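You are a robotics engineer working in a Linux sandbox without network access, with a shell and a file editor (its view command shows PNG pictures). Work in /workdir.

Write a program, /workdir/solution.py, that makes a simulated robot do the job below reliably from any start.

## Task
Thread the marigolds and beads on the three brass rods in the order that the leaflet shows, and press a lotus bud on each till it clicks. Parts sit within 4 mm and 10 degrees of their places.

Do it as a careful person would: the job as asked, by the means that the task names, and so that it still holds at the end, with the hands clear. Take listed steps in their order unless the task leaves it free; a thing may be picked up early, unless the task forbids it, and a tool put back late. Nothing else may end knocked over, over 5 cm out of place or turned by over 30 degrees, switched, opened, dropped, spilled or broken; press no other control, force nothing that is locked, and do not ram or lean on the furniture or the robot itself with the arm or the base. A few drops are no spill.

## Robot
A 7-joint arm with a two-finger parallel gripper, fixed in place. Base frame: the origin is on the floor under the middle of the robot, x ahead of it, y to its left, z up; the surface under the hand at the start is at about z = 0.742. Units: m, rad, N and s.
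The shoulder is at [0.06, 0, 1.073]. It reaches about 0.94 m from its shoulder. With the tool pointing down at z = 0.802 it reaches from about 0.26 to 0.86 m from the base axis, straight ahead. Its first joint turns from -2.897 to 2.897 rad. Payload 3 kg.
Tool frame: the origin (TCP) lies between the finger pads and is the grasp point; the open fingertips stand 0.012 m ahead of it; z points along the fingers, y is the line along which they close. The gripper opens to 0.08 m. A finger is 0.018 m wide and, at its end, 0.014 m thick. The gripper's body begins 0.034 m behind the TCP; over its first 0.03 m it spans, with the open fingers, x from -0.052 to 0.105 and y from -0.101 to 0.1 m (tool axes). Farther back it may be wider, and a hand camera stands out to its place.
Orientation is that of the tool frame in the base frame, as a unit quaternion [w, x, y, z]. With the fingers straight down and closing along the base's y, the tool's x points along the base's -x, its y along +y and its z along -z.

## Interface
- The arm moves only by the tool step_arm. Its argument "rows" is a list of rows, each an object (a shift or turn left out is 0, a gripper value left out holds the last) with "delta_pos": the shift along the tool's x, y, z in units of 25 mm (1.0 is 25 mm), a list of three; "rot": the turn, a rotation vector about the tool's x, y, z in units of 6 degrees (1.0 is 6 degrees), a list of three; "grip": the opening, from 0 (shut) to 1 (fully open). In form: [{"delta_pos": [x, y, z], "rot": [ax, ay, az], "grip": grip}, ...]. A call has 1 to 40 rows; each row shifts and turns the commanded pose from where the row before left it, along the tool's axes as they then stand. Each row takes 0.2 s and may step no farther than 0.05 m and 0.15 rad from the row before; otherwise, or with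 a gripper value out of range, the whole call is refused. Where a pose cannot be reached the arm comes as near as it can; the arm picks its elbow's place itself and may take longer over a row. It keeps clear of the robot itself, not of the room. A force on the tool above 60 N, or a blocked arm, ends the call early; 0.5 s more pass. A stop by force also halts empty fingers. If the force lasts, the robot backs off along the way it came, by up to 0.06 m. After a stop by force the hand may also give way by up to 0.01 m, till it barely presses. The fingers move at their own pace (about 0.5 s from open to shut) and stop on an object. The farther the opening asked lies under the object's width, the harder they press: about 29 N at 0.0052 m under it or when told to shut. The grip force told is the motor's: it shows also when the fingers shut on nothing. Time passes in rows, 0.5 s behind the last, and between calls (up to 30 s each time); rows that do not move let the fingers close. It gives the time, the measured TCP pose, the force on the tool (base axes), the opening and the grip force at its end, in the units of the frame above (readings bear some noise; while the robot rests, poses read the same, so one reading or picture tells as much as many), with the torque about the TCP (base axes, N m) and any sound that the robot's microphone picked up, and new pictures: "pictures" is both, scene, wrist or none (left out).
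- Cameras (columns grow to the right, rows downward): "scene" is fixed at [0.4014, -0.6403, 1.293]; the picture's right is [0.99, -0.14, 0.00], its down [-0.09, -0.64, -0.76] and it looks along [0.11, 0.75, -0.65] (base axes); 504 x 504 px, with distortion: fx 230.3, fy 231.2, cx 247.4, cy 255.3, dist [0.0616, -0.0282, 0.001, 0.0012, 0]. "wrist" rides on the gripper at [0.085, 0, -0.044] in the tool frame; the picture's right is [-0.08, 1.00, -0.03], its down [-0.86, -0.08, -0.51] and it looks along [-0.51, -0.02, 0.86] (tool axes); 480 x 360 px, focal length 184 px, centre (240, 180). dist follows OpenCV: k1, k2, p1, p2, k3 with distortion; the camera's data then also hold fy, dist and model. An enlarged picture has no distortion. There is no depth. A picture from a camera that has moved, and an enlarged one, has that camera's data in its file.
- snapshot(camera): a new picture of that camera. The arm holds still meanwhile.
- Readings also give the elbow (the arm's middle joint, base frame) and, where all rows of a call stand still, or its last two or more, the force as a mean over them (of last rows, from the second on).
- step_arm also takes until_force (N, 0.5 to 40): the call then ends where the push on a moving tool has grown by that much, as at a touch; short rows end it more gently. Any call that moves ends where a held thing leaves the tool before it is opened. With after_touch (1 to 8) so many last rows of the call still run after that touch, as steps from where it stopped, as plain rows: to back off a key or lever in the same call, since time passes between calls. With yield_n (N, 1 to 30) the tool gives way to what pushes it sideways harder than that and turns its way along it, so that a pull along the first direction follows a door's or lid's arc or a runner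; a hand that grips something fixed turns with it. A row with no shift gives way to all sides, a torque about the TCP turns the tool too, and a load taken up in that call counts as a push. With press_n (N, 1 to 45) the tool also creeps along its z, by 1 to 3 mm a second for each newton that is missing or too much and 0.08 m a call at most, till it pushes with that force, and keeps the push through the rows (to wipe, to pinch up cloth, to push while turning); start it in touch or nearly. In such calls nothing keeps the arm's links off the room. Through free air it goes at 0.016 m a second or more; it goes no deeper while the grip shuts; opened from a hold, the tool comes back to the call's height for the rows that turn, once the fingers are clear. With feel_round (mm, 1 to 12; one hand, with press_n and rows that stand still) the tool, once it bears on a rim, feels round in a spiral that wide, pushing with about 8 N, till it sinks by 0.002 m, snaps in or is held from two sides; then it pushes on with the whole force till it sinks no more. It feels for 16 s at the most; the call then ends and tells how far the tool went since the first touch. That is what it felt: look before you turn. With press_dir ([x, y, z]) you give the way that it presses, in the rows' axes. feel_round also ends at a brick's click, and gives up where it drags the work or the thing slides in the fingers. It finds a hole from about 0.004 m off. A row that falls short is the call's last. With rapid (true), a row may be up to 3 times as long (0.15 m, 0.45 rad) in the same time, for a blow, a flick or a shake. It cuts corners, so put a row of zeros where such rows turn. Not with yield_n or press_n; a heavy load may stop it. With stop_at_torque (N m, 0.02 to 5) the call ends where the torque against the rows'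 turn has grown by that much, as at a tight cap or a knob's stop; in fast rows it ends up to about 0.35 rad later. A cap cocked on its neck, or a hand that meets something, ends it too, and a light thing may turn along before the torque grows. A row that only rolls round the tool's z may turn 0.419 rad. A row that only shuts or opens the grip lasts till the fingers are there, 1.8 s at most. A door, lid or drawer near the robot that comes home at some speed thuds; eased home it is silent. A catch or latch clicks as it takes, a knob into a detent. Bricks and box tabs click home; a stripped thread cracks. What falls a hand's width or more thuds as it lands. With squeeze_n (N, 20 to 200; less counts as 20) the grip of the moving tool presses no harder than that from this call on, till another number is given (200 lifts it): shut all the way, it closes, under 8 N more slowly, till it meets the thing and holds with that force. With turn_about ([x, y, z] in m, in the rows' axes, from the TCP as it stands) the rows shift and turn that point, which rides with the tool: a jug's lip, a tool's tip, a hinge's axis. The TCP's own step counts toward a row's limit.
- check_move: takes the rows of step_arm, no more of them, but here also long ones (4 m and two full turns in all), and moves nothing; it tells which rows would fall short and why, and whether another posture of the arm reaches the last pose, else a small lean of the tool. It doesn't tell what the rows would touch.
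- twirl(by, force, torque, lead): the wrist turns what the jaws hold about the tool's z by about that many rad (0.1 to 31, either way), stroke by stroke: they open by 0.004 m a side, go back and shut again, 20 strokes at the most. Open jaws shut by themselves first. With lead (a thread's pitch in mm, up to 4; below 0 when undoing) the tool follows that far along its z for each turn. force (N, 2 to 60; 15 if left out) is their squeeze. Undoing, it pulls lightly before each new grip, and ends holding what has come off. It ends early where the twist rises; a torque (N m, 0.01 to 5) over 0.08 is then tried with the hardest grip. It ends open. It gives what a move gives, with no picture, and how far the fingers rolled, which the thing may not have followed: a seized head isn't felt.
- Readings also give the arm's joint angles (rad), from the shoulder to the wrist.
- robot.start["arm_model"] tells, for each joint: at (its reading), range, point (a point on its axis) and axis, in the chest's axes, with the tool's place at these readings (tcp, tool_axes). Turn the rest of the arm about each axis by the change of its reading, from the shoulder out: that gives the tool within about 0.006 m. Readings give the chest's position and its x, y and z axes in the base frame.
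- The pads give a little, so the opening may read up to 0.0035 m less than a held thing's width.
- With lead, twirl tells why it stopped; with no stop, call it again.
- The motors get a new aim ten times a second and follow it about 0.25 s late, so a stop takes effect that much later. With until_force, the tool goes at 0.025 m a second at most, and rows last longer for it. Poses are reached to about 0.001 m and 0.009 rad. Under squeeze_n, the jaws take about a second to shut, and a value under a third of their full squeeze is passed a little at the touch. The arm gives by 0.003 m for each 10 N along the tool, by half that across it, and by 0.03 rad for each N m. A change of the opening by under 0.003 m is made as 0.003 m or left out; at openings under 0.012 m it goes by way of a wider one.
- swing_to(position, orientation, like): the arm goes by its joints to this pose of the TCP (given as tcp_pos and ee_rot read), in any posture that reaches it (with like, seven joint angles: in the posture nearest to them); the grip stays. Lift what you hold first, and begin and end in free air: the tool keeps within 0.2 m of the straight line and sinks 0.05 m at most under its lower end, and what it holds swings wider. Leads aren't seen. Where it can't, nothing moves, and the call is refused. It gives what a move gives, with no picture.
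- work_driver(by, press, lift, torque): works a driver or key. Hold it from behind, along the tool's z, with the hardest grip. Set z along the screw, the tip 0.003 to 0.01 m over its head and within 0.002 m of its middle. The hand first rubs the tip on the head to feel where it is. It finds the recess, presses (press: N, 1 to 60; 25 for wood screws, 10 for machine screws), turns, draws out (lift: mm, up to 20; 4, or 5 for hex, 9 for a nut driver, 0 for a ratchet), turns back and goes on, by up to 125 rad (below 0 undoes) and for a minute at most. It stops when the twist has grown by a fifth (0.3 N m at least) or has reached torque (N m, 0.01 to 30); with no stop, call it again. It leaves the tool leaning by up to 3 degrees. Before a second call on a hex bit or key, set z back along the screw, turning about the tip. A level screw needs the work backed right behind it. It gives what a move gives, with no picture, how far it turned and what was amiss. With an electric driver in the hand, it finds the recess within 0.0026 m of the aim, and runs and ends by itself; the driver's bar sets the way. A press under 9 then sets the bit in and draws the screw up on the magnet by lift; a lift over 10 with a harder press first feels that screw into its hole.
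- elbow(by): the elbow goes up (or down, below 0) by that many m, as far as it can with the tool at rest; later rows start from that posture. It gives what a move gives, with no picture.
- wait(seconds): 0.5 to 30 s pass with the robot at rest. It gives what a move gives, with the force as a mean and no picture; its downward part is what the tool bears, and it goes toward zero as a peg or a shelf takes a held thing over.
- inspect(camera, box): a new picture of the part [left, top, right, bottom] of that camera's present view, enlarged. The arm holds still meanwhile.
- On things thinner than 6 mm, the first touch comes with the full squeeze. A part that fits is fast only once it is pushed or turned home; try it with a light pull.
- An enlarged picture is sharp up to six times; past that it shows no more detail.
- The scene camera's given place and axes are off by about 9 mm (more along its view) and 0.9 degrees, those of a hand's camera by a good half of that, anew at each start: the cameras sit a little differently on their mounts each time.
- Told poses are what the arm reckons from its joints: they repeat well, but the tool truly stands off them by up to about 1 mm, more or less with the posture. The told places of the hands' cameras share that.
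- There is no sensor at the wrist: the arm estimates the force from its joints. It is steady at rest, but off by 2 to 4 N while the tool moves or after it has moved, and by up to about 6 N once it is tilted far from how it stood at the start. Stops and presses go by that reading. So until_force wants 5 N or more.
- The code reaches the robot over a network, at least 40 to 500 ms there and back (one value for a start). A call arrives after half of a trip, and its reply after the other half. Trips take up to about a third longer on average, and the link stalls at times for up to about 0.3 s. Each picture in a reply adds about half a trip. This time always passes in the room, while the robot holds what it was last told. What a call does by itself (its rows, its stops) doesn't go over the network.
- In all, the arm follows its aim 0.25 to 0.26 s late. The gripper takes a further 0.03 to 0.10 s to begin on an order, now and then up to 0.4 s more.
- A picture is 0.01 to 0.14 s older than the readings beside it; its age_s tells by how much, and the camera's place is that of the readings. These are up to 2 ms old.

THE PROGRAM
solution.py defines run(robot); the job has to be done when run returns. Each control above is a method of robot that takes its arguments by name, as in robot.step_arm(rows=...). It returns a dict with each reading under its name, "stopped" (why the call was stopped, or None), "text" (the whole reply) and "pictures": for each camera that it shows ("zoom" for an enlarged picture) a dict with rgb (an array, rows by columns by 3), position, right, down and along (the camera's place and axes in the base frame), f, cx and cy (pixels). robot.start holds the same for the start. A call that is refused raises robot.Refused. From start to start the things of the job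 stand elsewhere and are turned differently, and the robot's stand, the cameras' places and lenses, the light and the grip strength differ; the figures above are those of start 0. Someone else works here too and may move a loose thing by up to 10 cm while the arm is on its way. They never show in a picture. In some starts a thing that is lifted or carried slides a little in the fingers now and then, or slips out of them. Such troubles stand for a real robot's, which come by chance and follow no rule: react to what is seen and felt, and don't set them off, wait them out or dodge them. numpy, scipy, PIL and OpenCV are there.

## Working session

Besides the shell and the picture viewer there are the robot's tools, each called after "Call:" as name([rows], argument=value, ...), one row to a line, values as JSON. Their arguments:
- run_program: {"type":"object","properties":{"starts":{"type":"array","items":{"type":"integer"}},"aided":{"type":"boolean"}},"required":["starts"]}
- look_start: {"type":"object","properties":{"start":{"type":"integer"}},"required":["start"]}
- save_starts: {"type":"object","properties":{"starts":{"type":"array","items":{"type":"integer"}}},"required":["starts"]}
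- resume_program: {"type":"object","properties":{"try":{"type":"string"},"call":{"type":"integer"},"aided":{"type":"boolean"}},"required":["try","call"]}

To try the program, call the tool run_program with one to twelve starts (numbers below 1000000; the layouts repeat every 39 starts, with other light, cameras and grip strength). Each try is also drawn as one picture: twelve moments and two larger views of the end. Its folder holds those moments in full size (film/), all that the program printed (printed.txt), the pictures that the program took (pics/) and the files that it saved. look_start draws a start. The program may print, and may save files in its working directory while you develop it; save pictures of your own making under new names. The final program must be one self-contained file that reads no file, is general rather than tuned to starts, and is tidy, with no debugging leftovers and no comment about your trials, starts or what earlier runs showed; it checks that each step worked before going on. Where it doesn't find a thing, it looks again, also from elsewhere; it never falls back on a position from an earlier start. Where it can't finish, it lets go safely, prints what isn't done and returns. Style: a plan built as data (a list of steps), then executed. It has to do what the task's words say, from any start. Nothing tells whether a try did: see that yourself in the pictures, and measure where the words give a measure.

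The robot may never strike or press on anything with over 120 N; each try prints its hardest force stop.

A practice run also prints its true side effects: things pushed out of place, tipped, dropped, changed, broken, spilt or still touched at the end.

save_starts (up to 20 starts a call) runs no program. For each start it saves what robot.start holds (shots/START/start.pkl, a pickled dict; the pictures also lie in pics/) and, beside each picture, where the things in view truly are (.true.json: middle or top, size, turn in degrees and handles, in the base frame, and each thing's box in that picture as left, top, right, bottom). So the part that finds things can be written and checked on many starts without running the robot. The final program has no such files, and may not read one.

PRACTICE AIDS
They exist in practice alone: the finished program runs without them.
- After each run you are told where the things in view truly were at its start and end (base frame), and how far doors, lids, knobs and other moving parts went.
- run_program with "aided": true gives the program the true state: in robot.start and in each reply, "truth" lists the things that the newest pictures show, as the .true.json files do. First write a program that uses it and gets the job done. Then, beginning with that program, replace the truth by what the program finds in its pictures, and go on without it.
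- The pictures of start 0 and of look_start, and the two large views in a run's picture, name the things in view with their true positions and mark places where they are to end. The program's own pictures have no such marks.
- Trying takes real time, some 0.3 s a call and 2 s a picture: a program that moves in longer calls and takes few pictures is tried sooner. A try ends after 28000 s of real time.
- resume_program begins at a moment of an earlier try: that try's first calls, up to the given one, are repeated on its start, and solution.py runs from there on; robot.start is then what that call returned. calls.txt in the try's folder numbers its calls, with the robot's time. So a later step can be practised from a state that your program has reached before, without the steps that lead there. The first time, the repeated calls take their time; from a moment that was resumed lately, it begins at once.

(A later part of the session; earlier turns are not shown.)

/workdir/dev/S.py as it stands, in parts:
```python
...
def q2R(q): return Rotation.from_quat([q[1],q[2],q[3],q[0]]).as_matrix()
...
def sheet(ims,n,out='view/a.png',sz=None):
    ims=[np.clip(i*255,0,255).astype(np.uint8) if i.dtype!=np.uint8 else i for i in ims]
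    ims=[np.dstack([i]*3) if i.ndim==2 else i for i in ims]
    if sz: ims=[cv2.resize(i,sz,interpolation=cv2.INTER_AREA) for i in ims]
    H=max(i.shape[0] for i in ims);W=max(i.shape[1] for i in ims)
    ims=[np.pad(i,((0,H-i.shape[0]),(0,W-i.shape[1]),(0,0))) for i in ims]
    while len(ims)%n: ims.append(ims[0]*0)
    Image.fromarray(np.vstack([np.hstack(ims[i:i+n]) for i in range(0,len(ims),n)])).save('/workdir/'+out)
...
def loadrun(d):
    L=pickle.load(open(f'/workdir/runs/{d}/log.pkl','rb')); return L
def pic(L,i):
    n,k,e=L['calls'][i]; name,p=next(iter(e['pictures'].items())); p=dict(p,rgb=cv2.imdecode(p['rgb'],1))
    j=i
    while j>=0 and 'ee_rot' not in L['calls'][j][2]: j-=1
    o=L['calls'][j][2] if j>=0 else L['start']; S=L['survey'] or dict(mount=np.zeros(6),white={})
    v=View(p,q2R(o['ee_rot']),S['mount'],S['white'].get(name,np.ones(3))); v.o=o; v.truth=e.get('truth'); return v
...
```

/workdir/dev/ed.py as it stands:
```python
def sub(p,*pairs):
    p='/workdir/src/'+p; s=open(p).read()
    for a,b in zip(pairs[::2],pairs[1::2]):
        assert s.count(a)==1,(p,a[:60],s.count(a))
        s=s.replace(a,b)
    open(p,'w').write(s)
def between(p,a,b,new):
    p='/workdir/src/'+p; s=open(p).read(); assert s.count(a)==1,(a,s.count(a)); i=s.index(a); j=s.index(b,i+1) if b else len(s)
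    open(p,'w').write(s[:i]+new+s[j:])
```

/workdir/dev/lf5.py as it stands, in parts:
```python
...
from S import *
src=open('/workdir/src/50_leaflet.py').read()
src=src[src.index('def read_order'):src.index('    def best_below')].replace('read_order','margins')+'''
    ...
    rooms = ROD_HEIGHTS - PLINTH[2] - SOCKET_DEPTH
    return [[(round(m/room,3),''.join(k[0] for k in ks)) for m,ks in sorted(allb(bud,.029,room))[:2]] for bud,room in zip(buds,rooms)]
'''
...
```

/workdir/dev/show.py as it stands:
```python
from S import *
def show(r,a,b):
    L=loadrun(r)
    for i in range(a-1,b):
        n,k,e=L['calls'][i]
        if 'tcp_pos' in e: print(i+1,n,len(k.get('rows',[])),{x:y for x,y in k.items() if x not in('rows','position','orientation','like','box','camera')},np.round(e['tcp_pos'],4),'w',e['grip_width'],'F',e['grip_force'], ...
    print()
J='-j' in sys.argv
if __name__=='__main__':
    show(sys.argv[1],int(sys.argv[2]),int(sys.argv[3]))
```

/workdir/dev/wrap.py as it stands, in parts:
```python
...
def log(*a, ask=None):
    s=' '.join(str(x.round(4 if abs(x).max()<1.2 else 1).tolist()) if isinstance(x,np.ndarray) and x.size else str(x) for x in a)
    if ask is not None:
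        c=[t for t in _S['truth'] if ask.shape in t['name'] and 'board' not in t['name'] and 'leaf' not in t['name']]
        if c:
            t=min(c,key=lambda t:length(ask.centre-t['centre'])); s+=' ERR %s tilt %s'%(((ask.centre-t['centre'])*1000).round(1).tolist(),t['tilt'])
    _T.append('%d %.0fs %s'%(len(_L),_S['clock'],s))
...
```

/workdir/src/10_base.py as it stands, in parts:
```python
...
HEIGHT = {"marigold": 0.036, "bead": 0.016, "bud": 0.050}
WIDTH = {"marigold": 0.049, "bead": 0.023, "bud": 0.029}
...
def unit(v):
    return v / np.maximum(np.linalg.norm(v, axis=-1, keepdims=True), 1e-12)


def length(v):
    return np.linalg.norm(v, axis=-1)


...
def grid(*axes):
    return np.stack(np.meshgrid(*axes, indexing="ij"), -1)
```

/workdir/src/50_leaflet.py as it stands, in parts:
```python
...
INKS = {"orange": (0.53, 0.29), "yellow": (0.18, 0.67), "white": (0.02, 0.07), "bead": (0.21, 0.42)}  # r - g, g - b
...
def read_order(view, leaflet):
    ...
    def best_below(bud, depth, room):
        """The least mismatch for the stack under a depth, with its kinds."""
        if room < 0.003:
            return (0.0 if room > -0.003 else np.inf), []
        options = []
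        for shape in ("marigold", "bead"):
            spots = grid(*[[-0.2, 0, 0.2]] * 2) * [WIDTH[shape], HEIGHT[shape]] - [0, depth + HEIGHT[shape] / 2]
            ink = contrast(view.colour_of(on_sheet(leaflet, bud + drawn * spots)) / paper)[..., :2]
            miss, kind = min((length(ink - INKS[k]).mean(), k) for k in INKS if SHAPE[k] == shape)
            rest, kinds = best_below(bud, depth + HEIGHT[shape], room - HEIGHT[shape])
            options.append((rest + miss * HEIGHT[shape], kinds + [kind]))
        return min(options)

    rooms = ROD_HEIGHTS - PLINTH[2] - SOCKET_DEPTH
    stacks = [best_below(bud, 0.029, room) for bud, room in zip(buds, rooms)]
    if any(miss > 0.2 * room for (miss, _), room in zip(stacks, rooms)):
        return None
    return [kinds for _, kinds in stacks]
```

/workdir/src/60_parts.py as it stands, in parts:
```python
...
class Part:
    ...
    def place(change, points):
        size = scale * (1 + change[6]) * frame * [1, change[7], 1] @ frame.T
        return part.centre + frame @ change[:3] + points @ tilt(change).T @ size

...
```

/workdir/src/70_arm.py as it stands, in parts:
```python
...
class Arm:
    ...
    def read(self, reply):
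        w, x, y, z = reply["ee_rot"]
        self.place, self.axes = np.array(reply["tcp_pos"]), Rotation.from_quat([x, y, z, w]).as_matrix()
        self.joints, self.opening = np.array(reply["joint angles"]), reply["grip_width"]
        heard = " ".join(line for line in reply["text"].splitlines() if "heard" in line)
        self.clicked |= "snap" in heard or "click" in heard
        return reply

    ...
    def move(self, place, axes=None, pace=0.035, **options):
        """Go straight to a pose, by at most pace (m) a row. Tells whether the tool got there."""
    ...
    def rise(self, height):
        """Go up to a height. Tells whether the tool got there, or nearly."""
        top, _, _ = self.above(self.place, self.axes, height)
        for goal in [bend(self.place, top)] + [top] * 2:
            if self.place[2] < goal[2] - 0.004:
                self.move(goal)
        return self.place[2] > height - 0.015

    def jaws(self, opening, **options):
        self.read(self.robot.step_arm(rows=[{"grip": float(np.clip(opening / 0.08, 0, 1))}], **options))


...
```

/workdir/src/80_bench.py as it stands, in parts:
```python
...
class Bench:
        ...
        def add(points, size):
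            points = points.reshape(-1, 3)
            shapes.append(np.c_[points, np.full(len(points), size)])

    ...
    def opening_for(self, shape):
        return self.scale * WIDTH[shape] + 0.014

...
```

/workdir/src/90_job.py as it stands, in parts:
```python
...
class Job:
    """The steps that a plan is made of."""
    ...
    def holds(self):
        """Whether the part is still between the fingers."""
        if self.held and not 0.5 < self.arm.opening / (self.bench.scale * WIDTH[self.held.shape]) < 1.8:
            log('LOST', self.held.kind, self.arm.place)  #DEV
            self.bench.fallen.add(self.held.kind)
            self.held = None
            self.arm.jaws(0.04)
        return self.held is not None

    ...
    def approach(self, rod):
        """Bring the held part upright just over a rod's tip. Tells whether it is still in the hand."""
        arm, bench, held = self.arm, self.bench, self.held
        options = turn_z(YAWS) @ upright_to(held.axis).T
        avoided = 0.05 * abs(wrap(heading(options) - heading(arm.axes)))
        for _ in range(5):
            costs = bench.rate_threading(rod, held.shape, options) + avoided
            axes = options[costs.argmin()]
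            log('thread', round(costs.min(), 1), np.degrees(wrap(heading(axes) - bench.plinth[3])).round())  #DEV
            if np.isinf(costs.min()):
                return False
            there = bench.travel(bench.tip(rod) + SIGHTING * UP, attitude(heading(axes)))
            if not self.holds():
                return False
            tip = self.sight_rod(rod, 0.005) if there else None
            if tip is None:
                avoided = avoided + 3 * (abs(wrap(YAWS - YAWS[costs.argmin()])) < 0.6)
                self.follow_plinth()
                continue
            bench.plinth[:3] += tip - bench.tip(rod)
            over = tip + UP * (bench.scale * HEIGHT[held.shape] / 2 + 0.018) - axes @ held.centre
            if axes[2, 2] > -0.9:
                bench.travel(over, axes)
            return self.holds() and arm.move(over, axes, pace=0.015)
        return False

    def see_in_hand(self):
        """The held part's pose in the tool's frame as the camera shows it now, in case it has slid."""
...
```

```bash
cd /workdir && cat src/60_parts.py; sed -n 38,200p src/30_fit.py
```

```text
# ---------------------------------------------------------------- loose parts

QUARTER = np.linspace(0, np.pi / 2, 7)
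BEAD_BODY = lathe([(0.0062 + 0.0053 * np.cos(a), end * (0.0027 + 0.0053 * np.sin(a)))
                   for a in QUARTER for end in (1, -1)])
BUD_BODY = lathe([(0.008, -0.013), (0.0122, -0.009), (0.0146, -0.002), (0.013, 0.006), (0.0072, 0.016), (0.001, 0.025)])
BUD_SOCKET = lathe([(0.0092, -0.025), (0.0092, -0.013)])
BLOOM = lathe([(0.006 + 0.0184 * np.cos(a), end * 0.0170 * np.sin(a)) for a in QUARTER for end in (1, -1)])
EYELET = lathe([(0.0061, 0.0155), (0.0053, 0.018)])
BODY_AND_TRIM = {"marigold": (BLOOM, EYELET), "bead": (BEAD_BODY, np.zeros((0, 3))), "bud": (BUD_BODY, BUD_SOCKET)}
RESTING_TILTS = {"marigold": (0.86, np.pi / 2), "bead": (np.pi / 2,), "bud": (np.pi / 2,)}


@dataclass(eq=False)
class Part:
    kind: str
    centre: np.ndarray
    axis: np.ndarray  # points up once the part is on its rod
    tried: tuple = ()  # tool attitudes in which taking it has failed
    first_eye: np.ndarray = None  # from where the camera first saw it there
    sure: bool = False  # it was seen there from a second place, too

    @property
    def shape(self):
        return SHAPE[self.kind]

    def distance_to(self, other):
        return length(self.centre - other.centre)


def half_height(shape, axis):
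    return (axis[2] ** 2 * HEIGHT[shape] + (1 - axis[2] ** 2) * WIDTH[shape]) / 2


def resting_pose(view, kind, near, floor, scale):
    """Centre and axis of the part seen near a point: it stands, or lies pointing any way."""
    shape, pixel, image = SHAPE[kind], view.project(near), view.image(1)
    green = greenness(image) > 0.12
    around = view.colour_of(near + lathe([(0.022, 0)]))
    shiny = ((goldness(image) > np.median(goldness(around)) + 0.1)
             | (brightness(image) > np.percentile(brightness(around), 80) + 0.1))
    ink = {"bud": pinkness(image) > 0.25, "bead": shiny, **bloom_masks(image)}[kind] | green
    ink = ndimage.minimum_filter(ndimage.binary_fill_holes(ink), 4 if kind == "white" else 1)

    def cut(mask, reach):
        size = 2 * int(reach * view.pixels_per_metre(near)) + 1
        return cv2.getRectSubPix(mask.astype(np.float32), (size, size), tuple(pixel - 0.5))

    filled, trimmed = 2 * cut(ink, 0.046) - 1, 3 * cut(green, 0.046) - (kind != "bud")
    best = (-np.inf, None, None)
    for axis in [UP, *lathe([(np.sin(tilt), np.cos(tilt)) for tilt in RESTING_TILTS[shape]], 24)]:
        centre = view.at_height(pixel, floor + scale * half_height(shape, axis))
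        facing = 1 if kind == "bud" else np.sign(axis @ (view.place - centre))
        axes = upright_to(facing * axis)
        body, trim = (cover(view, centre + scale * piece @ axes.T) for piece in BODY_AND_TRIM[shape])
        match = (cv2.matchTemplate(filled, cut(body | trim, 0.03), cv2.TM_CCORR)
                 + cv2.matchTemplate(trimmed, cut(trim, 0.03), cv2.TM_CCORR)) * (1.04 if axis is UP else 1)
        if match.max() > best[0]:
            shift = np.array(np.unravel_index(match.argmax(), match.shape))[::-1] - len(match) // 2
            best = (match.max(), view.at_height(pixel + shift, centre[2]), axis)
    return best[1:]


def find_parts(view, plinth, hidden, fallen):
    """Rough poses of the loose parts in a picture, leaving out the pixels under the mask hidden.

    Marigolds are found by their eyelets; those of the kinds that may have fallen also by their petals alone.
    """
    cell, table, scale = 0.001, plinth[2], plinth[4]
    corners = view.at_height(grid([0, view.size[0]], [0, view.size[1]]).reshape(-1, 2), table)
    middle = view.at_height(view.centre, table)
    low, high = np.maximum(corners.min(0), middle - 0.35), np.minimum(corners.max(0), middle + 0.35)
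    points = grid(np.arange(low[0], high[0], cell), np.arange(low[1], high[1], cell), [table + 0.02])[:, :, 0]
    pixels = view.project(points)
    columns, rows = np.moveaxis(np.clip(pixels, 0, view.size - 1).astype(int), -1, 0)
    shown = view.shows(points) & ~hidden[rows, columns]
    rgb = cv2.GaussianBlur(view.colour(pixels), (0, 0), 0.7)
    r, g, b = chroma(rgb)

    def share(mask, inner, outer):
        reach = length(grid(*[np.arange(-int(outer / cell) - 3, int(outer / cell) + 4) * cell / scale] * 2))
        ring = ((reach >= inner) & (reach <= outer)).astype(np.float32)
        return cv2.filter2D((mask * shown).astype(np.float32), -1, ring / ring.sum(), borderType=cv2.BORDER_CONSTANT)

    def at(spot, height):
        return view.at_height(pixels[spot], table + scale * height)

    green, gold = greenness(rgb) > 0.13, goldness(rgb) > 0.3
    on_slab = cover(view, on_plinth(plinth, SLAB.points * [1.2, 1.06, 1]))[rows, columns]
    pink = np.where(on_slab, pinkness(rgb) > 0.45, (redness(rgb) > 0.3) & (g < b + 0.06))
    plain = share((abs(r - g) < 0.35) & (abs(g - b) < 0.3) & ~green, 0.03, 0.045) > 0.25
    petals = bloom_masks(rgb)
    parts = []
    blooms = {kind: share(mask, 0.008, 0.016) for kind, mask in petals.items()}
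    for spot in peaks((share(green, 0.003, 0.0055) - 2 * share(green, 0.009, 0.012)) * plain, 0.4, 20):
        centre = at(spot, BOARD / 2 + HEIGHT["marigold"]) - UP * scale * HEIGHT["marigold"] / 2
        body = view.at_height(view.project(centre + 0.006 * UP), table + 0.02)
        body = tuple(np.clip((body - low)[:2] / cell, 0, np.subtract(shown.shape, 1)).astype(int))
        kind = max(blooms, key=lambda k: blooms[k][body])
        if blooms[kind][body] > 0.55 and share(pink, 0, 0.025)[spot] < 0.03:
            parts.append(Part(kind, centre, UP))
    for spot in peaks((share(pink, 0, 0.011) - share(pink, 0.026, 0.03)) * plain, 0.35, 20):
        parts.append(Part("bud", *resting_pose(view, "bud", points[spot], table + BOARD / 2, scale)))
    for kind in sorted(fallen & set(petals)):
        for spot in peaks((share(petals[kind], 0, 0.016) - share(petals[kind], 0.029, 0.033)) * plain, 0.85, 20):
            centre = at(spot, WIDTH["marigold"] / 2)
            if all(length(centre - other.centre) > 0.028 for other in parts):
                parts.append(Part(kind, centre, UP))
    gold &= share(share(petals["orange"] | petals["yellow"] | green, 0, 0.019) > 0.85, 0, 0.021) < 1e-3
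    for spot in peaks((share(gold, 0.003, 0.011) - 1.5 * share(gold, 0.016, 0.02)) * plain, 0.35, 14):
        glint = rgb[length(points - points[spot]) < 0.0095][:, :2].mean(1).std()
        if glint > 0.085:
            parts.append(Part("bead", at(spot, (BOARD + HEIGHT["bead"]) / 2), UP))
    margin = 0.02 * view.pixels_per_metre(middle)
    return [part for part in parts if view.shows(part.centre, margin)]


def pieces_of(kind, towards):
    """The pieces by which a part is measured, seen from a direction (in the part's own axes)."""
    if kind == "bud":
        def beside_body(points):
            offset = points - [0, 0, -0.002]
            return (points[:, 2] < -0.016) & ((length(np.cross(offset, towards)) > 0.0155) | (offset @ towards > 0))
        return [Piece(BUD_BODY, capped(redness, 0, 0.5), noise=0.0005),
                Piece(BUD_SOCKET, capped(greenness, -0.1, 0.25), counts=beside_body)]
    near_end = [1, 1, np.sign(towards[2])]
    if kind == "bead":
        pieces = [Piece(BEAD_BODY, capped(saturation, 0.1, 0.8))]
    else:
        pieces = [Piece(BLOOM, contrast if kind == "white" else capped(saturation, 0.3, 0.8), noise=0.0015),
                  Piece(EYELET * near_end, capped(greenness, -0.3, 0.25))]
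    bore = lathe([(0.0033, HEIGHT[SHAPE[kind]] / 2 - 0.0017)]) * near_end
    return pieces + [Piece(bore, lambda rgb: -brightness(rgb), samples=24)] * bool(abs(towards[2]) > 0.65)


def measure_part(views, part, scale, spread, reaches, frame=np.eye(3), squash=None):
    """The part's pose as the views show it, and the share of its outline that was seen.

    spread tells how far it may have shifted and turned (three values each) along the frame's axes.
    For a gripped part, squash tells about how much of its width is left along the second of them.
    """
    axes = upright_to(part.axis)

    def tilt(change):
        return turn(frame @ change[3:6]) @ axes

    def place(change, points):
        size = scale * (1 + change[6]) * frame * [1, change[7], 1] @ frame.T
        return part.centre + frame @ change[:3] + points @ tilt(change).T @ size

    sightings = [(view, piece) for view in views
                 for piece in pieces_of(part.kind, unit(view.place - part.centre) @ axes)]
    change, seen = fit_outlines(sightings, place, np.append(np.zeros(7), squash or 1),
                                np.append(spread, [0.004, 0.03 if squash else 0.001]), reaches)
    return Part(part.kind, part.centre + frame @ change[:3], tilt(change)[:, 2]), seen


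def sight_eyelet(view, near, scale, span):
    """Where the top of an upright marigold's eyelet is, within span of a point, and how sure that is (0 to 1)."""
    piece = Piece(EYELET - UP * HEIGHT["marigold"] / 2, capped(greenness, -0.3, 0.25))
    shift, score = slide_outlines(view, [piece], lambda points: near + scale * points, span)
    return view.at_height(view.project(near) + shift, near[2]), score


def colour_shares(view, part, scale):
    """The shares of a part's place in a picture that have its colour and green, and of its trim's that have green."""
    image, axes = view.image(1), upright_to(part.axis)
    body, trim = (image[cover(view, part.centre + size * scale * points @ axes.T)]
                  for size, points in zip((0.8, 1), BODY_AND_TRIM[part.shape]))
    own = {"bud": redness(body) > 0.17, "bead": goldness(body) > 0.25, **petal_masks(body)}[part.kind]
    return [mask.sum() / max(len(mask), 1) for mask in (own, greenness(body) > 0.12, greenness(trim) > 0.12)]


def shows_on_top(view, part, scale):
    """Whether a picture shows a part at its place on a rod, and not the green eyelet of the one beneath."""
    own, green, trim = colour_shares(view, part, scale)
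    log('sits', np.round([own, green, trim], 2), ask=part)  #DEV
    return own > 0.4 and trim > 0.2 if part.shape == "marigold" else own > 0.5 and green < 0.03


def lies_on_board(view, part, table):
    ring = np.append(part.centre[:2], table + BOARD) + lathe([(0.5 * WIDTH[part.shape] + 0.007, 0)])
    return is_wood(view.colour_of(ring)).mean() > 0.45


def find_clutter(view, near, table):
    """Spheres (x, y, z, radius) over the boards and the cloth that lie around a point."""
    offsets = np.arange(-0.15, 0.15, 0.005)
    points = grid(near[0] + offsets, near[1] + offsets, [table + BOARD])[:, :, 0]
    rgb = cv2.blur(view.colour_of(points), (2, 2))
    r, g, _ = chroma(rgb)
    wood = is_wood(rgb) & (length(points - near) < 0.07)
    spheres = []
    for mask, least, size in ((wood, 3, BOARD / 2), (g - r > 0.15, 6, 0.02)):
        spots = points[ndimage.binary_opening(mask & view.shows(points), np.ones((least, least)))]
        spheres.append(np.c_[spots[:, :2], np.full((len(spots), 2), [table + size, size])])
    return np.concatenate(spheres)



def find_edges(view, piece, place, reach):
    """Look for the piece's edge up to reach (m) either side of its outline."""
    points, pixels, normals = outline(view, piece, place)
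    if len(points) < 3:
        return None
    density = view.pixels_per_metre(place(points))
    span = max(reach * np.median(density), 2.0)
    width = max(span / 8, 1.0)
    offsets = np.arange(-span - 3 * width, span + 3 * width, 0.5)
    lines = pixels[:, None] + offsets[:, None] * normals[:, None]
    across = (normals[:, ::-1] * [1, -1])[:, None]
    tint = piece.tint(np.mean([view.colour(lines + k * across) for k in (-1.5, 0, 1.5)], axis=0))
    steps = -5 * width * ndimage.gaussian_filter1d(tint, 2 * width, axis=1, order=1, mode="nearest")
    steps = length(steps) if steps.ndim == 3 else steps
    best = (steps * np.where(abs(offsets) <= span, 1 - 0.5 * (offsets / span) ** 2, 0)).argmax(1)
    before, peak, after = (steps[np.arange(len(best)), np.clip(best + k, 0, len(offsets) - 1)] for k in (-1, 0, 1))
    shift = np.clip(0.5 * (after - before) / np.maximum(2 * peak - before - after, 1e-9), -1, 1)
    found = pixels + (offsets[best] + 0.5 * shift)[:, None] * normals
    clear = (peak > 0.06) & (peak >= before) & (peak >= after)
    return points, found, normals, clear / np.hypot(piece.noise * density, 0.5)


def fit_outlines(sightings, place, guess, spread, reaches):
    """Fit a pose to (view, piece) pairs. place(pose, points) sets the points out in the room.

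    Gives the pose and the share of the outlines on which an edge was seen.
    """
    guess = np.array(guess, float)
    pose = guess

    def misses(pose):
        return np.concatenate([((view.project(place(pose, points)) - found) * normals).sum(1) * weights
                               for view, (points, found, normals, weights) in edges])

    def residuals(change):
        miss = misses(guess + change * spread)
        return np.append(np.sign(miss) * np.sqrt(np.log1p((miss / slack) ** 2)) * slack / 2, change)

    for reach in reaches:
        edges = [(view, find_edges(view, piece, lambda p: place(pose, p), reach)) for view, piece in sightings]
        edges = [(view, edge) for view, edge in edges if edge is not None]
        if not edges:
            return guess, 0.0
        slack = max(1.0, reach / 0.001)
        pose = guess + least_squares(residuals, (pose - guess) / spread, method="lm", ftol=1e-4).x * spread
    weights = np.concatenate([edge[3] for _, edge in edges])
    return pose, np.mean((weights > 0) & (abs(misses(pose)) < 2.5))


def slide_outlines(view, pieces, place, span):
    """Slide the outlines over the picture by up to span (m). Gives the best shift (pixels) and its score."""
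    density = float(view.pixels_per_metre(place(pieces[0].points.mean(0))))
    far, blur = int(min(span * density, 200)), max(1.0, 0.00015 * density)
    image = view.image(blur)
    score = 0
    for piece in pieces:
        tint = np.atleast_3d(piece.tint(image))
        down, right = (np.pad(g * 2.5 * blur, ((far, far), (far, far), (0, 0))) for g in np.gradient(tint, axis=(0, 1)))
        _, pixels, normals = outline(view, piece, place)
        for (u, v), normal in zip(pixels.astype(int), normals):
            window = np.s_[v:v + 2 * far + 1, u:u + 2 * far + 1]
            step = -normal[0] * right[window] - normal[1] * down[window]
            step = length(step) if step.shape[2] > 1 else step[..., 0]
            score = score + np.tanh(step / 0.15) / len(pixels) / len(pieces)
    if np.ndim(score) == 0:
        return np.zeros(2), 0.0
    return np.array(np.unravel_index(score.argmax(), score.shape))[::-1] - far, score.max()


def find_mount(views):
    """How the hand's camera truly sits, from points that several of its pictures share."""
    sift = cv2.SIFT_create(900, contrastThreshold=0.01, enable_precise_upscale=True)
    marks = [sift.detectAndCompute(cv2.cvtColor(view.raw, cv2.COLOR_RGB2GRAY), None) for view in views]
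    pairs = []
    for i, (spots_a, looks_a) in enumerate(marks):
        for j, (spots_b, looks_b) in enumerate(marks[:i]):
            both = np.array([(spots_a[m.queryIdx].pt, spots_b[m.trainIdx].pt)
                             for m, rival in cv2.BFMatcher().knnMatch(looks_a, looks_b, k=2)
                             if m.distance < 0.7 * rival.distance]).reshape(-1, 2, 2) + 0.5
            pairs.append((views[i], views[j], both[length(both[:, 0] - both[:, 1]) > 3]))

    def misses(mount):
        for view in views:
            view.remount(mount)
        out = []
        for a, b, both in pairs:
            ray_a, ray_b, base = a.rays(both[:, 0]), b.rays(both[:, 1]), b.place - a.place
            lever = np.hypot(length(np.cross(base, ray_a)), length(np.cross(base, ray_b))) + 1e-9
            out.append(np.cross(ray_a, ray_b) @ base / lever * a.f[0])
        return np.concatenate(out)

    mount = np.zeros(6)
    for limit in (8, 2, 0.8):
        keep = abs(misses(mount)) < limit
        mount = least_squares(lambda m: np.append(misses(m)[keep], 10 * m), mount,
                              loss="cauchy", f_scale=limit / 4, x_scale=0.01).x
    return mount
```

```bash
cd /workdir && python - <<'E'
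import sys; sys.path.insert(0,'dev')
from ed import *
old='''            spots = grid(*[[-0.2, 0, 0.2]] * 2) * [WIDTH[shape], HEIGHT[shape]] - [0, depth + HEIGHT[shape] / 2]
'''
new='''            spots = grid([-0.017, -0.004, 0.004, 0.017], -depth - HEIGHT[shape] * np.array([0.3, 0.5, 0.7]))
            covered = abs(spots[..., :1]) < WIDTH[shape] / 2
'''
sub('50_leaflet.py',old,new,'length(ink - INKS[k])','length(ink - covered * INKS[k])')
s=open('dev/lf5.py').read().replace(old,new).replace('length(ink - INKS[k])','length(ink - covered * INKS[k])').replace('[::2]','')
open('dev/lf5.py','w').write(s)
E
python dev/lf5.py; for d in .026 .0275 .0305 .032; do sed "s/allb(bud,.029/allb(bud,$d/" dev/lf5.py > /tmp/l.py; echo $d; python /tmp/l.py | sed -n '1p;7p'; done
```

```text
(np.float64(0.027999999999999983), np.float64(0.129), '018_start43', ['oby', 'bybwbo', 'oby'], ['obo', 'bybbwo', 'obo'])
(np.float64(0.03), np.float64(0.066), '023_start123', ['oby', 'bybwbo', 'oby'], ['boy', 'bywbbo', 'boy'])
(np.float64(0.030000000000000013), np.float64(0.126), '018_start50', ['oby', 'bybwbo', 'oby'], ['obo', 'bywbbo', 'obo'])
(np.float64(0.031), np.float64(0.11), '019_start74', ['oby', 'bybwbo', 'oby'], ['obo', 'bywbbo', 'obo'])
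(np.float64(0.031), np.float64(0.113), '019_start74', ['oby', 'bybwbo', 'oby'], ['owb', 'bywbbo', 'owb'])
(np.float64(0.031000000000000014), np.float64(0.13), '018_start50', ['oby', 'bybwbo', 'oby'], ['obo', 'bywbbo', 'obo'])
0.13 {"['oby', 'bybwbo', 'oby']"}
.026
(np.float64(0.002999999999999989), np.float64(0.099), '019_start70', ['oby', 'bybwbo', 'oby'], ['oyb', 'ybbwbo', 'oyb'])
0.122 {"['oby', 'bybwbo', 'oby']"}
.0275
(np.float64(0.020000000000000004), np.float64(0.089), '019_start70', ['oby', 'bybwbo', 'oby'], ['oyb', 'ybbwbo', 'oyb'])
0.126 {"['oby', 'bybwbo', 'oby']"}
.0305
(np.float64(0.026999999999999996), np.float64(0.135), '018_start43', ['oby', 'bybwbo', 'oby'], ['obo', 'bybbwo', 'obo'])
0.135 {"['oby', 'bybwbo', 'oby']"}
.032
(np.float64(0.024999999999999994), np.float64(0.141), '018_start43', ['oby', 'bybwbo', 'oby'], ['obo', 'bybbwo', 'obo'])
0.141 {"['oby', 'bybwbo', 'oby']"}
```

```bash
cd /workdir && python - <<'E'
import sys; sys.path.insert(0,'dev')
from ed import *
sub('50_leaflet.py','best_below(bud, 0.029, room)','best_below(bud, 0.030, room)')
sub('70_arm.py','''        heard = " ".join(''','''        self.dropped = "left the tool" in (reply.get("stopped") or "")
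        heard = " ".join(''',
'''            if self.place[2] < goal[2] - 0.004:
                self.move(goal)
''','''            if self.place[2] < goal[2] - 0.004 and not self.move(goal) and self.dropped:
                return False
''')
between('90_job.py','        if self.held and not 0.5 <','        return self.held is not None','''        arm, bench, held = self.arm, self.bench, self.held
        if held and (arm.dropped or not 0.5 < arm.opening / (bench.scale * WIDTH[held.shape]) < 1.8):
            log('LOST', held.kind, arm.place)  #DEV
            bench.fallen.add(held.kind)
            self.held = None
            arm.jaws(bench.opening_for(held.shape))
''')
E
dev/mk.sh; cd dev; sed -n 1,200p ../runs/023_start123/log.txt | grep -A16 "^19[0-9] .*lifted" | cut -c1-150; grep -A22 "^43[0-9] .*lifted" ../runs/023_start124/log.txt | cut -c1-150;  python w.py 023 123:199 123:201 123:206 124:437 124:439 124:444 125:235 125:239 125:412 125:416 124:339 121:267
```

```text
1745 solution.py
195 272s lifted 0.0382 [-0.3992, 0.0, 0.2229] [0.001, -0.1075, -0.9942]
195 272s thread 0.1 -63.0
199 278s tip 1 0.96 [0.341, -0.8684, 0.0]
201 280s in hand 0.3 [0.4, 0.8, 3.5] [0.0008, 0.0015, -0.0002]
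204 284s ! step_arm stopped in row 3: the force on the tool changed by as much as was asked; the commanded pose now lies on the ro []
204 284s engage [0.0, 0.0] [0.008, -0.4416, 1.0079] 44.2 0.0364 -inf
206 285s in hand 0.26 [0.3, 1.1, 3.3] [0.0008, 0.0023, -0.0002]
209 289s ! step_arm stopped in row 2: the force on the tool changed by as much as was asked; the commanded pose now lies on the ro []
209 289s engage [2.4, 0.0] [-0.2, -0.4, 4.5] 40.6 0.0364 -inf
211 290s in hand 0.29 [0.4, 0.9, 3.8] [0.0011, 0.0021, -0.0002]
214 294s ! step_arm stopped in row 2: the force on the tool changed by as much as was asked; the commanded pose now lies on the ro []
214 294s engage [-2.4, 0.0] [-0.0, -0.0, 4.3] 40.6 0.0364 -inf
216 295s in hand 0.32 [0.3, 0.9, 3.1] [0.0002, 0.0023, -0.0002]
219 300s ! step_arm stopped in row 9: the force on the tool changed by as much as was asked; the commanded pose now lies on the ro []
219 300s engage [0.0, 2.4] [0.6, 0.2, -27.1] 43.6 0.051 -inf
220 301s ! step_arm  ['heard: thud']
222 303s sits [0.9, 0.06, 0.33]
```

View /workdir/view/a.png

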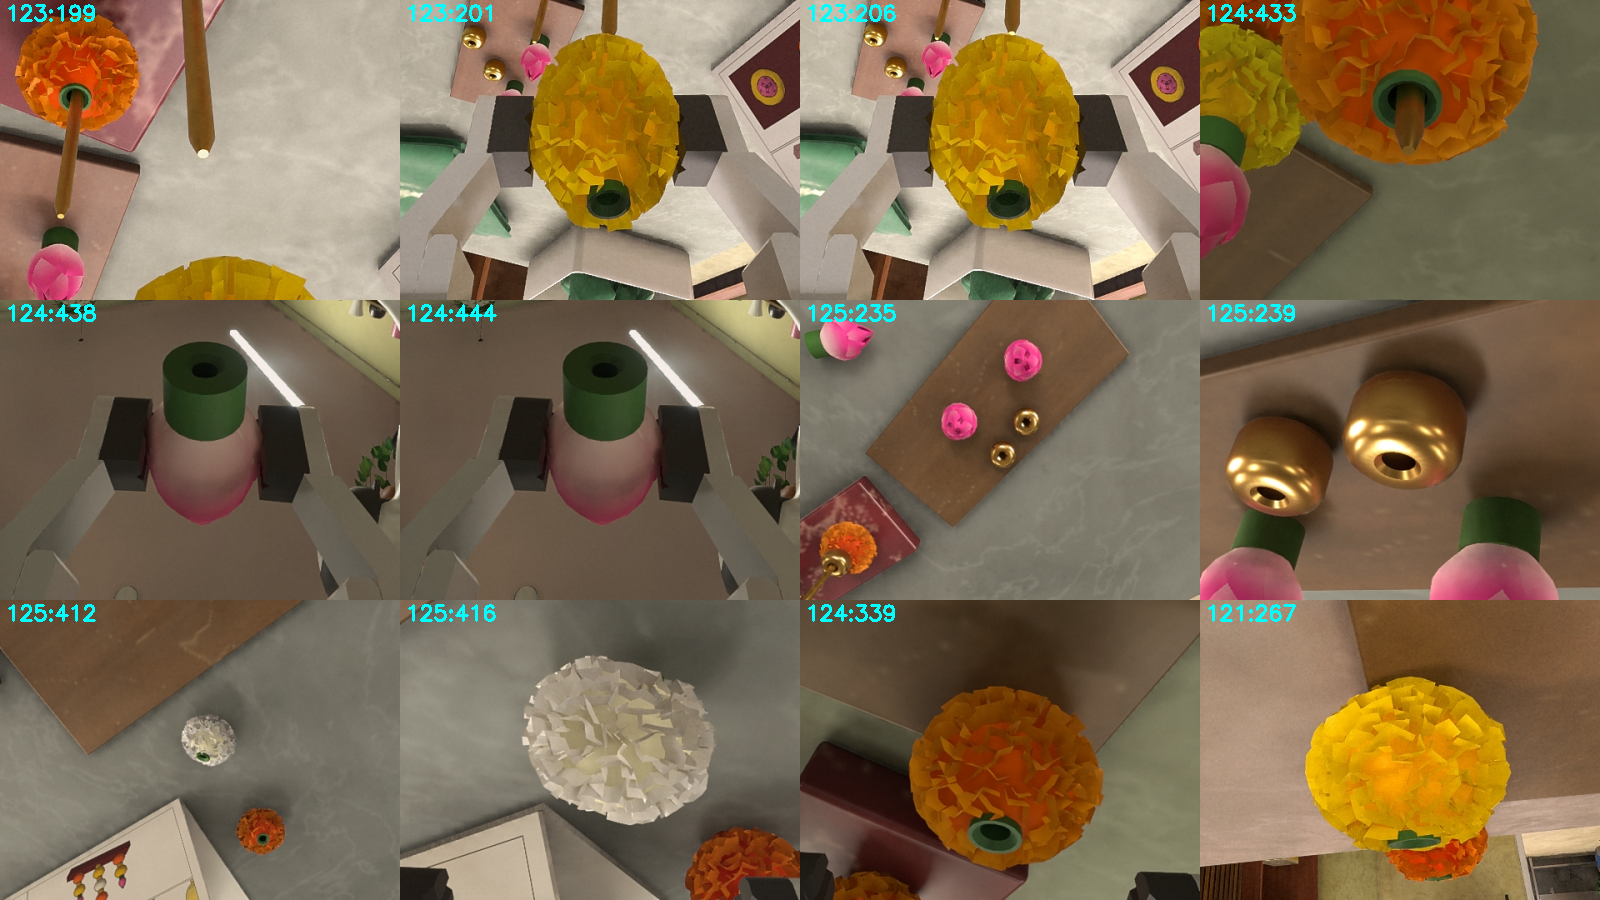

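```bash
cd /workdir; grep -B8 "^195 .*lifted" runs/023_start123/log.txt | cut -c1-150; awk '$1>415' runs/023_start124/log.txt | cut -c1-130; cd dev; python show.py 023_start124 434 462 | cut -c1-150; grep -c "engage \[[^0]\|engage \[0.0, [^0]" ../runs/01[89]_*/log.txt ../runs/02[03]_*/log.txt | grep -v ":0"
```

```text
179 248s engage [0.0, 0.0] [0.2, -0.7, -36.0] 36.3 0.0226 -inf
182 251s sits [0.88, 0.0, 0.0]
182 251s STEP ('thread', 'yellow', 1)
185 256s measure yellow 0.005 0.75 [0.6568, 0.2012, 0.7663] [0.0069, -0.0045, 1.0]
185 256s grasp 3.5 [-80.0, -0.0] 0.63
189 264s measure yellow 0.007 0.75 [0.657, 0.2007, 0.7719] [-0.0096, 0.0173, 0.9998]
192 267s measure yellow 0.004 0.62 [0.6556, 0.2032, 0.7737] [0.0113, -0.0158, 0.9998]
193 269s closed in [-0.6072, 0.1248, 0.2759]
195 272s lifted 0.0382 [-0.3992, 0.0, 0.2229] [0.001, -0.1075, -0.9942]
416 677s sits [1.0, 0.0, 0.14]
416 677s STEP ('cap', 1)
419 683s measure bud 0.005 0.61 [0.5574, -0.5353, 0.7564] [0.8258, 0.5635, -0.0213]
419 683s grasp 3.6 [81.0, -21.0] 0.731
423 689s measure bud 0.007 0.75 [0.5566, -0.5358, 0.7574] [0.8225, 0.5673, -0.0408]
426 693s measure bud 0.004 0.66 [0.5564, -0.5359, 0.7574] [0.8219, 0.5685, -0.0356]
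427 695s closed in [-0.1606, -0.514, 0.1726]
429 698s lifted 0.0291 [-1.0, 0.0, 1.9] [-0.9445, 0.0105, -0.3283]
429 698s thread 1.4 131.0
433 704s eyelet 0.75 [0.5, 1.3, 0.0]
433 704s tip 1 0.8 [0.1385, 0.1492, 0.0]
438 711s in hand 0.64 [-1.4, 0.8, 1.1] [-0.0016, -0.0023, 0.0046]
441 716s ! step_arm stopped in row 4: the force on the tool changed by as much as was asked; the commanded pose now lies on the ro
441 716s engage [0.0, 0.0] [-0.5, 0.1, -4.0] 9.0 0.0291 -inf
442 717s ! step_arm stopped in row 2: the force on the tool changed by as much as was asked; the commanded pose now lies on the ro
442 717s engage [0.0, 0.0] [-0.4, 0.3, -4.5] 9.0 0.0291 0.003
444 718s in hand 0.63 [-1.1144, 0.4124, 0.2621] [-0.0015, -0.0017, 0.0042]
447 723s ! step_arm stopped in row 3: the force on the tool changed by as much as was asked; the commanded pose now lies on the ro
447 723s engage [2.4, 0.0] [1.1, -0.2, -1.3] 9.0 0.0291 -inf
449 724s in hand 0.66 [-1.2, 0.3, 0.7] [-0.0015, -0.0022, 0.0044]
452 729s ! step_arm stopped in row 3: the force on the tool changed by as much as was asked; the commanded pose now lies on the ro
452 729s engage [-2.4, 0.0] [-0.6391, 0.2043, -0.8217] 9.0 0.0291 -inf
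454 730s in hand 0.68 [-1.3, 0.2, 0.4] [-0.0018, -0.0019, 0.0053]
457 734s engage [0.0, 2.4] [1.3, 0.5, -7.8] 9.0 0.0291 -inf
458 736s ! step_arm stopped in row 6: the force on the tool changed by as much as was asked; the commanded pose now lies on the ro
458 736s press 14 True [0.5, -0.2, -4.5]
461 740s sits [1.0, 0.0, 0.8]
434 step_arm 1 {} [ 0.4437 -0.3014  1.0406] w 0.0291 F 55.5 [ 0.2  0.9 -1.3] None 
435 swing_to 0 {} [ 0.4438 -0.3036  1.0414] w 0.0291 F 55.1 [-0.7  0.8 -2. ] None 
436 step_arm 2 {} [ 0.4443 -0.3033  0.987 ] w 0.0291 F 55.1 [-1.   0.6 -1.9] None 
437 step_arm 1 {} [ 0.4441 -0.303   0.9871] w 0.0291 F 55.0 [-0.7  0.7 -2.2] None 
439 step_arm 2 {} [ 0.4445 -0.3041  0.9761] w 0.0291 F 54.8 [ 0.3  0.4 -2.2] None 
440 step_arm 1 {} [ 0.4454 -0.3047  0.9729] w 0.0291 F 55.0 [ 0.3 -1.  -1.9] None 
441 step_arm 4 {'until_force': 6} [ 0.4446 -0.3046  0.9643] w 0.0291 F 54.8 [-1.5  0.3 -3.1] stopped in row 4: the force on the tool changed by 
442 step_arm 2 {'until_force': 6} [ 0.4447 -0.3044  0.9638] w 0.0291 F 55.4 [-1.9  1.6 -1.4] stopped in row 2: the force on the tool changed by 
443 step_arm 1 {} [ 0.446  -0.3045  0.9857] w 0.0291 F 55.2 [ 0.8 -0.4 -2.9] None 
445 step_arm 2 {} [ 0.4434 -0.3017  0.9768] w 0.0291 F 54.6 [-0.7 -1.6 -1.7] None 
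446 step_arm 2 {} [ 0.4435 -0.3018  0.9721] w 0.0291 F 55.2 [ 0.1  0.3 -1.3] None 
447 step_arm 3 {'until_force': 6} [ 0.4452 -0.3016  0.9671] w 0.0291 F 54.9 [-0.4  0.1 -1.4] stopped in row 3: the force on the tool changed by 
448 step_arm 1 {} [ 0.4447 -0.3009  0.9861] w 0.0291 F 55.4 [ 1.2 -1.3 -2. ] None 
450 step_arm 2 {} [ 0.445  -0.3074  0.9766] w 0.0291 F 55.2 [ 0.7 -0.3 -0.6] None 
451 step_arm 2 {} [ 0.4447 -0.3059  0.9728] w 0.0291 F 55.0 [ 0.7 -0.6 -0.3] None 
452 step_arm 3 {'until_force': 6} [ 0.4442 -0.3064  0.9676] w 0.0291 F 55.0 [-0.7  0.5 -1.4] stopped in row 3: the force on the tool changed by 
453 step_arm 1 {} [ 0.4444 -0.3062  0.986 ] w 0.0291 F 55.0 [ 0.   1.  -2.2] None 
455 step_arm 2 {} [ 0.4417 -0.3047  0.976 ] w 0.0291 F 54.8 [ 1.2 -0.4 -2.6] None 
456 step_arm 1 {} [ 0.4417 -0.3048  0.9722] w 0.0291 F 55.7 [-0.3  0.1 -4. ] None 
457 step_arm 3 {'until_force': 6} [ 0.4433 -0.3039  0.9604] w 0.0291 F 54.8 [ 3.5  0.4 -1.9] None 
458 step_arm 7 {'until_force': 14} [ 0.4438 -0.3041  0.9559] w 0.0291 F 54.9 [ 1.8 -1.2  0. ] stopped in row 6: the force on the tool changed by 
459 step_arm 1 {} [ 0.443  -0.3037  0.9562] w 0.0451 F 0.0 [ 1.1 -0.5 -2.5] None 
460 step_arm 4 {} [ 0.4422 -0.3036  1.0359] w 0.0451 F 0.1 [ 0.3  0.8 -1.5] None 
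462 step_arm 2 {} [ 0.4431 -0.3042  1.0909] w 0.0451 F 0.1 [ 0.7 -1.  -3. ] None 

../runs/018_start50/log.txt:1
../runs/019_start68/log.txt:4
../runs/019_start73/log.txt:3
../runs/019_start76/log.txt:7
../runs/019_start77/log.txt:1
../runs/020_start102/log.txt:2
../runs/023_start123/log.txt:3
../runs/023_start124/log.txt:3
```

```bash
cd /workdir; cat > dev/skew.py <<'E'
import glob,re,sys
for f in sorted(glob.glob('/workdir/runs/0*/log.txt')):
    if int(f.split('/')[3][:3])<18: continue
    cur=None; R=[]
    for l in open(f):
        if 'STEP' in l: step=l.split('STEP')[1].strip()
        if ' lifted ' in l:
            a=[eval(x) for x in re.findall(r'\[[^\]]*\]',l)]; cur=dict(step=step,call=l.split()[0],axis=a[1],e=[],h=[]); R.append(cur)
        if ' engage ' in l and cur: a=[eval(x) for x in re.findall(r'\[[^\]]*\]',l)]; cur['e'].append((tuple(a[0]),round(a[1][2])))
        if ' in hand ' in l and cur: cur['h'].append(l.split()[4])
    for c in R:
        if abs(c['axis'][1])>.045 or len(c['e'])>1: print(f.split('/')[3],c['call'],c['step'],c['axis'],c['h'][:1],c['e'])
E
python dev/skew.py
```

```text
018_start43 438 ('cap', 1) [0.9464, 0.0562, -0.3181] ['0.65'] [((0.0, 0.0), -9)]
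018_start50 297 ('thread', 'yellow', 2) [0.1735, -0.0043, -0.9848] ['0.7'] [((0.0, 0.0), -4), ((2.4, 0.0), -40)]
019_start68 198 ('thread', 'yellow', 1) [-0.0023, 0.0038, -1.0] ['0.79'] [((0.0, 0.0), 1), ((2.4, 0.0), 2), ((-2.4, 0.0), 1), ((0.0, 2.4), 1), ((0.0, -2.4), 1), ((0.0, 0.0), -38)]
019_start73 271 ('thread', 'yellow', 2) [0.0002, -0.0045, -1.0] ['0.49'] [((0.0, 0.0), -5), ((2.4, 0.0), -1), ((-2.4, 0.0), -3), ((0.0, 2.4), -37)]
019_start76 70 ('thread', 'orange', 0) [0.1769, 0.0005, -0.9842] ['0.62'] [((0.0, 0.0), -7), ((2.4, 0.0), -38)]
019_start76 175 ('thread', 'yellow', 1) [-0.0019, 0.0005, -1.0] ['0.54'] [((0.0, 0.0), -2), ((2.4, 0.0), -1), ((-2.4, 0.0), -1), ((0.0, 2.4), -1), ((0.0, -2.4), -1), ((0.0, 0.0), 0), ((4.8, 0.0), 0), ((-4.8, 0.0), -1)]
019_start77 431 ('cap', 1) [0.9419, -0.0112, -0.3357] ['0.69'] [((0.0, 0.0), 0), ((2.4, 0.0), -7)]
020_start102 362 ('thread', 'orange', 1) [-0.3462, -0.0005, -0.9382] ['0.38'] [((0.0, 0.0), 2), ((2.4, 0.0), 4), ((-2.4, 0.0), -39)]
020_start108 420 ('cap', 1) [0.9851, -0.006, -0.1719] ['0.57'] [((0.0, 0.0), -5), ((0.0, 0.0), -9)]
023_start118 71 ('make_room',) [0.0872, 0.1037, -0.9908] [] []
023_start123 195 ('thread', 'yellow', 1) [0.001, -0.1075, -0.9942] ['0.3'] [((0.0, 0.0), 1), ((2.4, 0.0), 4), ((-2.4, 0.0), 4), ((0.0, 2.4), -27)]
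023_start123 335 ('thread', 'white', 1) [0.0062, 0.1117, -0.9937] ['0.71'] [((0.0, 0.0), -41)]
023_start124 429 ('cap', 1) [-0.9445, 0.0105, -0.3283] ['0.64'] [((0.0, 0.0), -4), ((0.0, 0.0), -4), ((2.4, 0.0), -1), ((-2.4, 0.0), -1), ((0.0, 2.4), -8)]
023_start125 252 ('thread', 'bead', 1) [-0.0006, -0.1042, -0.9946] ['0.85'] [((0.0, 0.0), -40)]
```

```bash
cd /workdir/dev; cat > sk2.py <<'E'
from S import *
import re
ims=[]
for d,call,kind in (('023_start123',195,'yellow'),('023_start123',335,'white'),('023_start125',252,'bead'),('020_start102',362,'orange')):
    L=loadrun(d); rows=[l for l in open(f'../runs/{d}/log.txt') if l[0].isdigit() and int(l.split()[0])>=call]
    l=[l for l in rows if ' lifted ' in l][0]; c,a=[np.array(eval(x)) for x in re.findall(r'\[[^\]]*\]',l)]
    h=int([l for l in rows if ' in hand ' in l][0].split()[0]); v=pic(L,h-1)
    class A: pass
    arm=A(); arm.place=np.array(v.o['tcp_pos']); arm.axes=q2R(v.o['ee_rot']); arm.opening=v.o['grip_width']; arm.zoom=lambda *a:v
    job=Job.__new__(Job); job.arm=arm; job.bench=A(); job.bench.scale=L['survey']['plinth'][4]; job.taken_from=(0,q2R(L['calls'][call-1][2]['ee_rot']))
    import S; S.log=lambda *a,**k: print(d,call,*a)
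    for ax in (a,unit(a*[1,.5,1]),unit(a*[1,0,1])):
        job.held=Part(kind,c/1000,ax); p=job.see_in_hand()
    ims.append(cv2.resize(v.raw,(480,360),interpolation=cv2.INTER_AREA))
sheet(ims,4)
E
python sk2.py
```

```text
023_start123 195 in hand 0.3 [0.3965 0.8299 3.5237] [ 0.0008  0.0015 -0.0002]
023_start123 195 in hand 0.29 [0.3926 0.3873 3.9625] [ 0.0004  0.0012 -0.0001]
023_start123 195 in hand 0.3 [ 0.2707 -0.1368  3.686 ] [ 0.0006 -0.0004  0.    ]
023_start123 335 in hand 0.71 [-0.4183  0.093   0.018 ] [-0.0068  0.0011  0.0001]
023_start123 335 in hand 0.62 [-0.3143  0.5708 -0.0431] [-0.0059  0.0036  0.0002]
023_start123 335 in hand 0.61 [-0.3166  0.9283  0.2234] [-0.0063  0.0043 -0.    ]
023_start125 252 in hand 0.81 [ 0.6106  0.3024 -0.0753] [0.0023 0.0004 0.    ]
023_start125 252 in hand 0.81 [ 0.6892  0.308  -0.1234] [ 0.0025 -0.0014  0.0001]
023_start125 252 in hand 0.75 [ 0.5656  0.278  -0.0449] [ 0.0019 -0.002   0.    ]
020_start102 362 in hand 0.41 [ 0.1552  0.5101 -1.2685] [ 0.0005  0.0026 -0.0001]
020_start102 362 in hand 0.33 [ 0.0777  0.5308 -1.2486] [-0.0001  0.0026  0.    ]
020_start102 362 in hand 0.34 [ 0.0163  0.6043 -1.212 ] [ 0.0003  0.0024 -0.0001]
```

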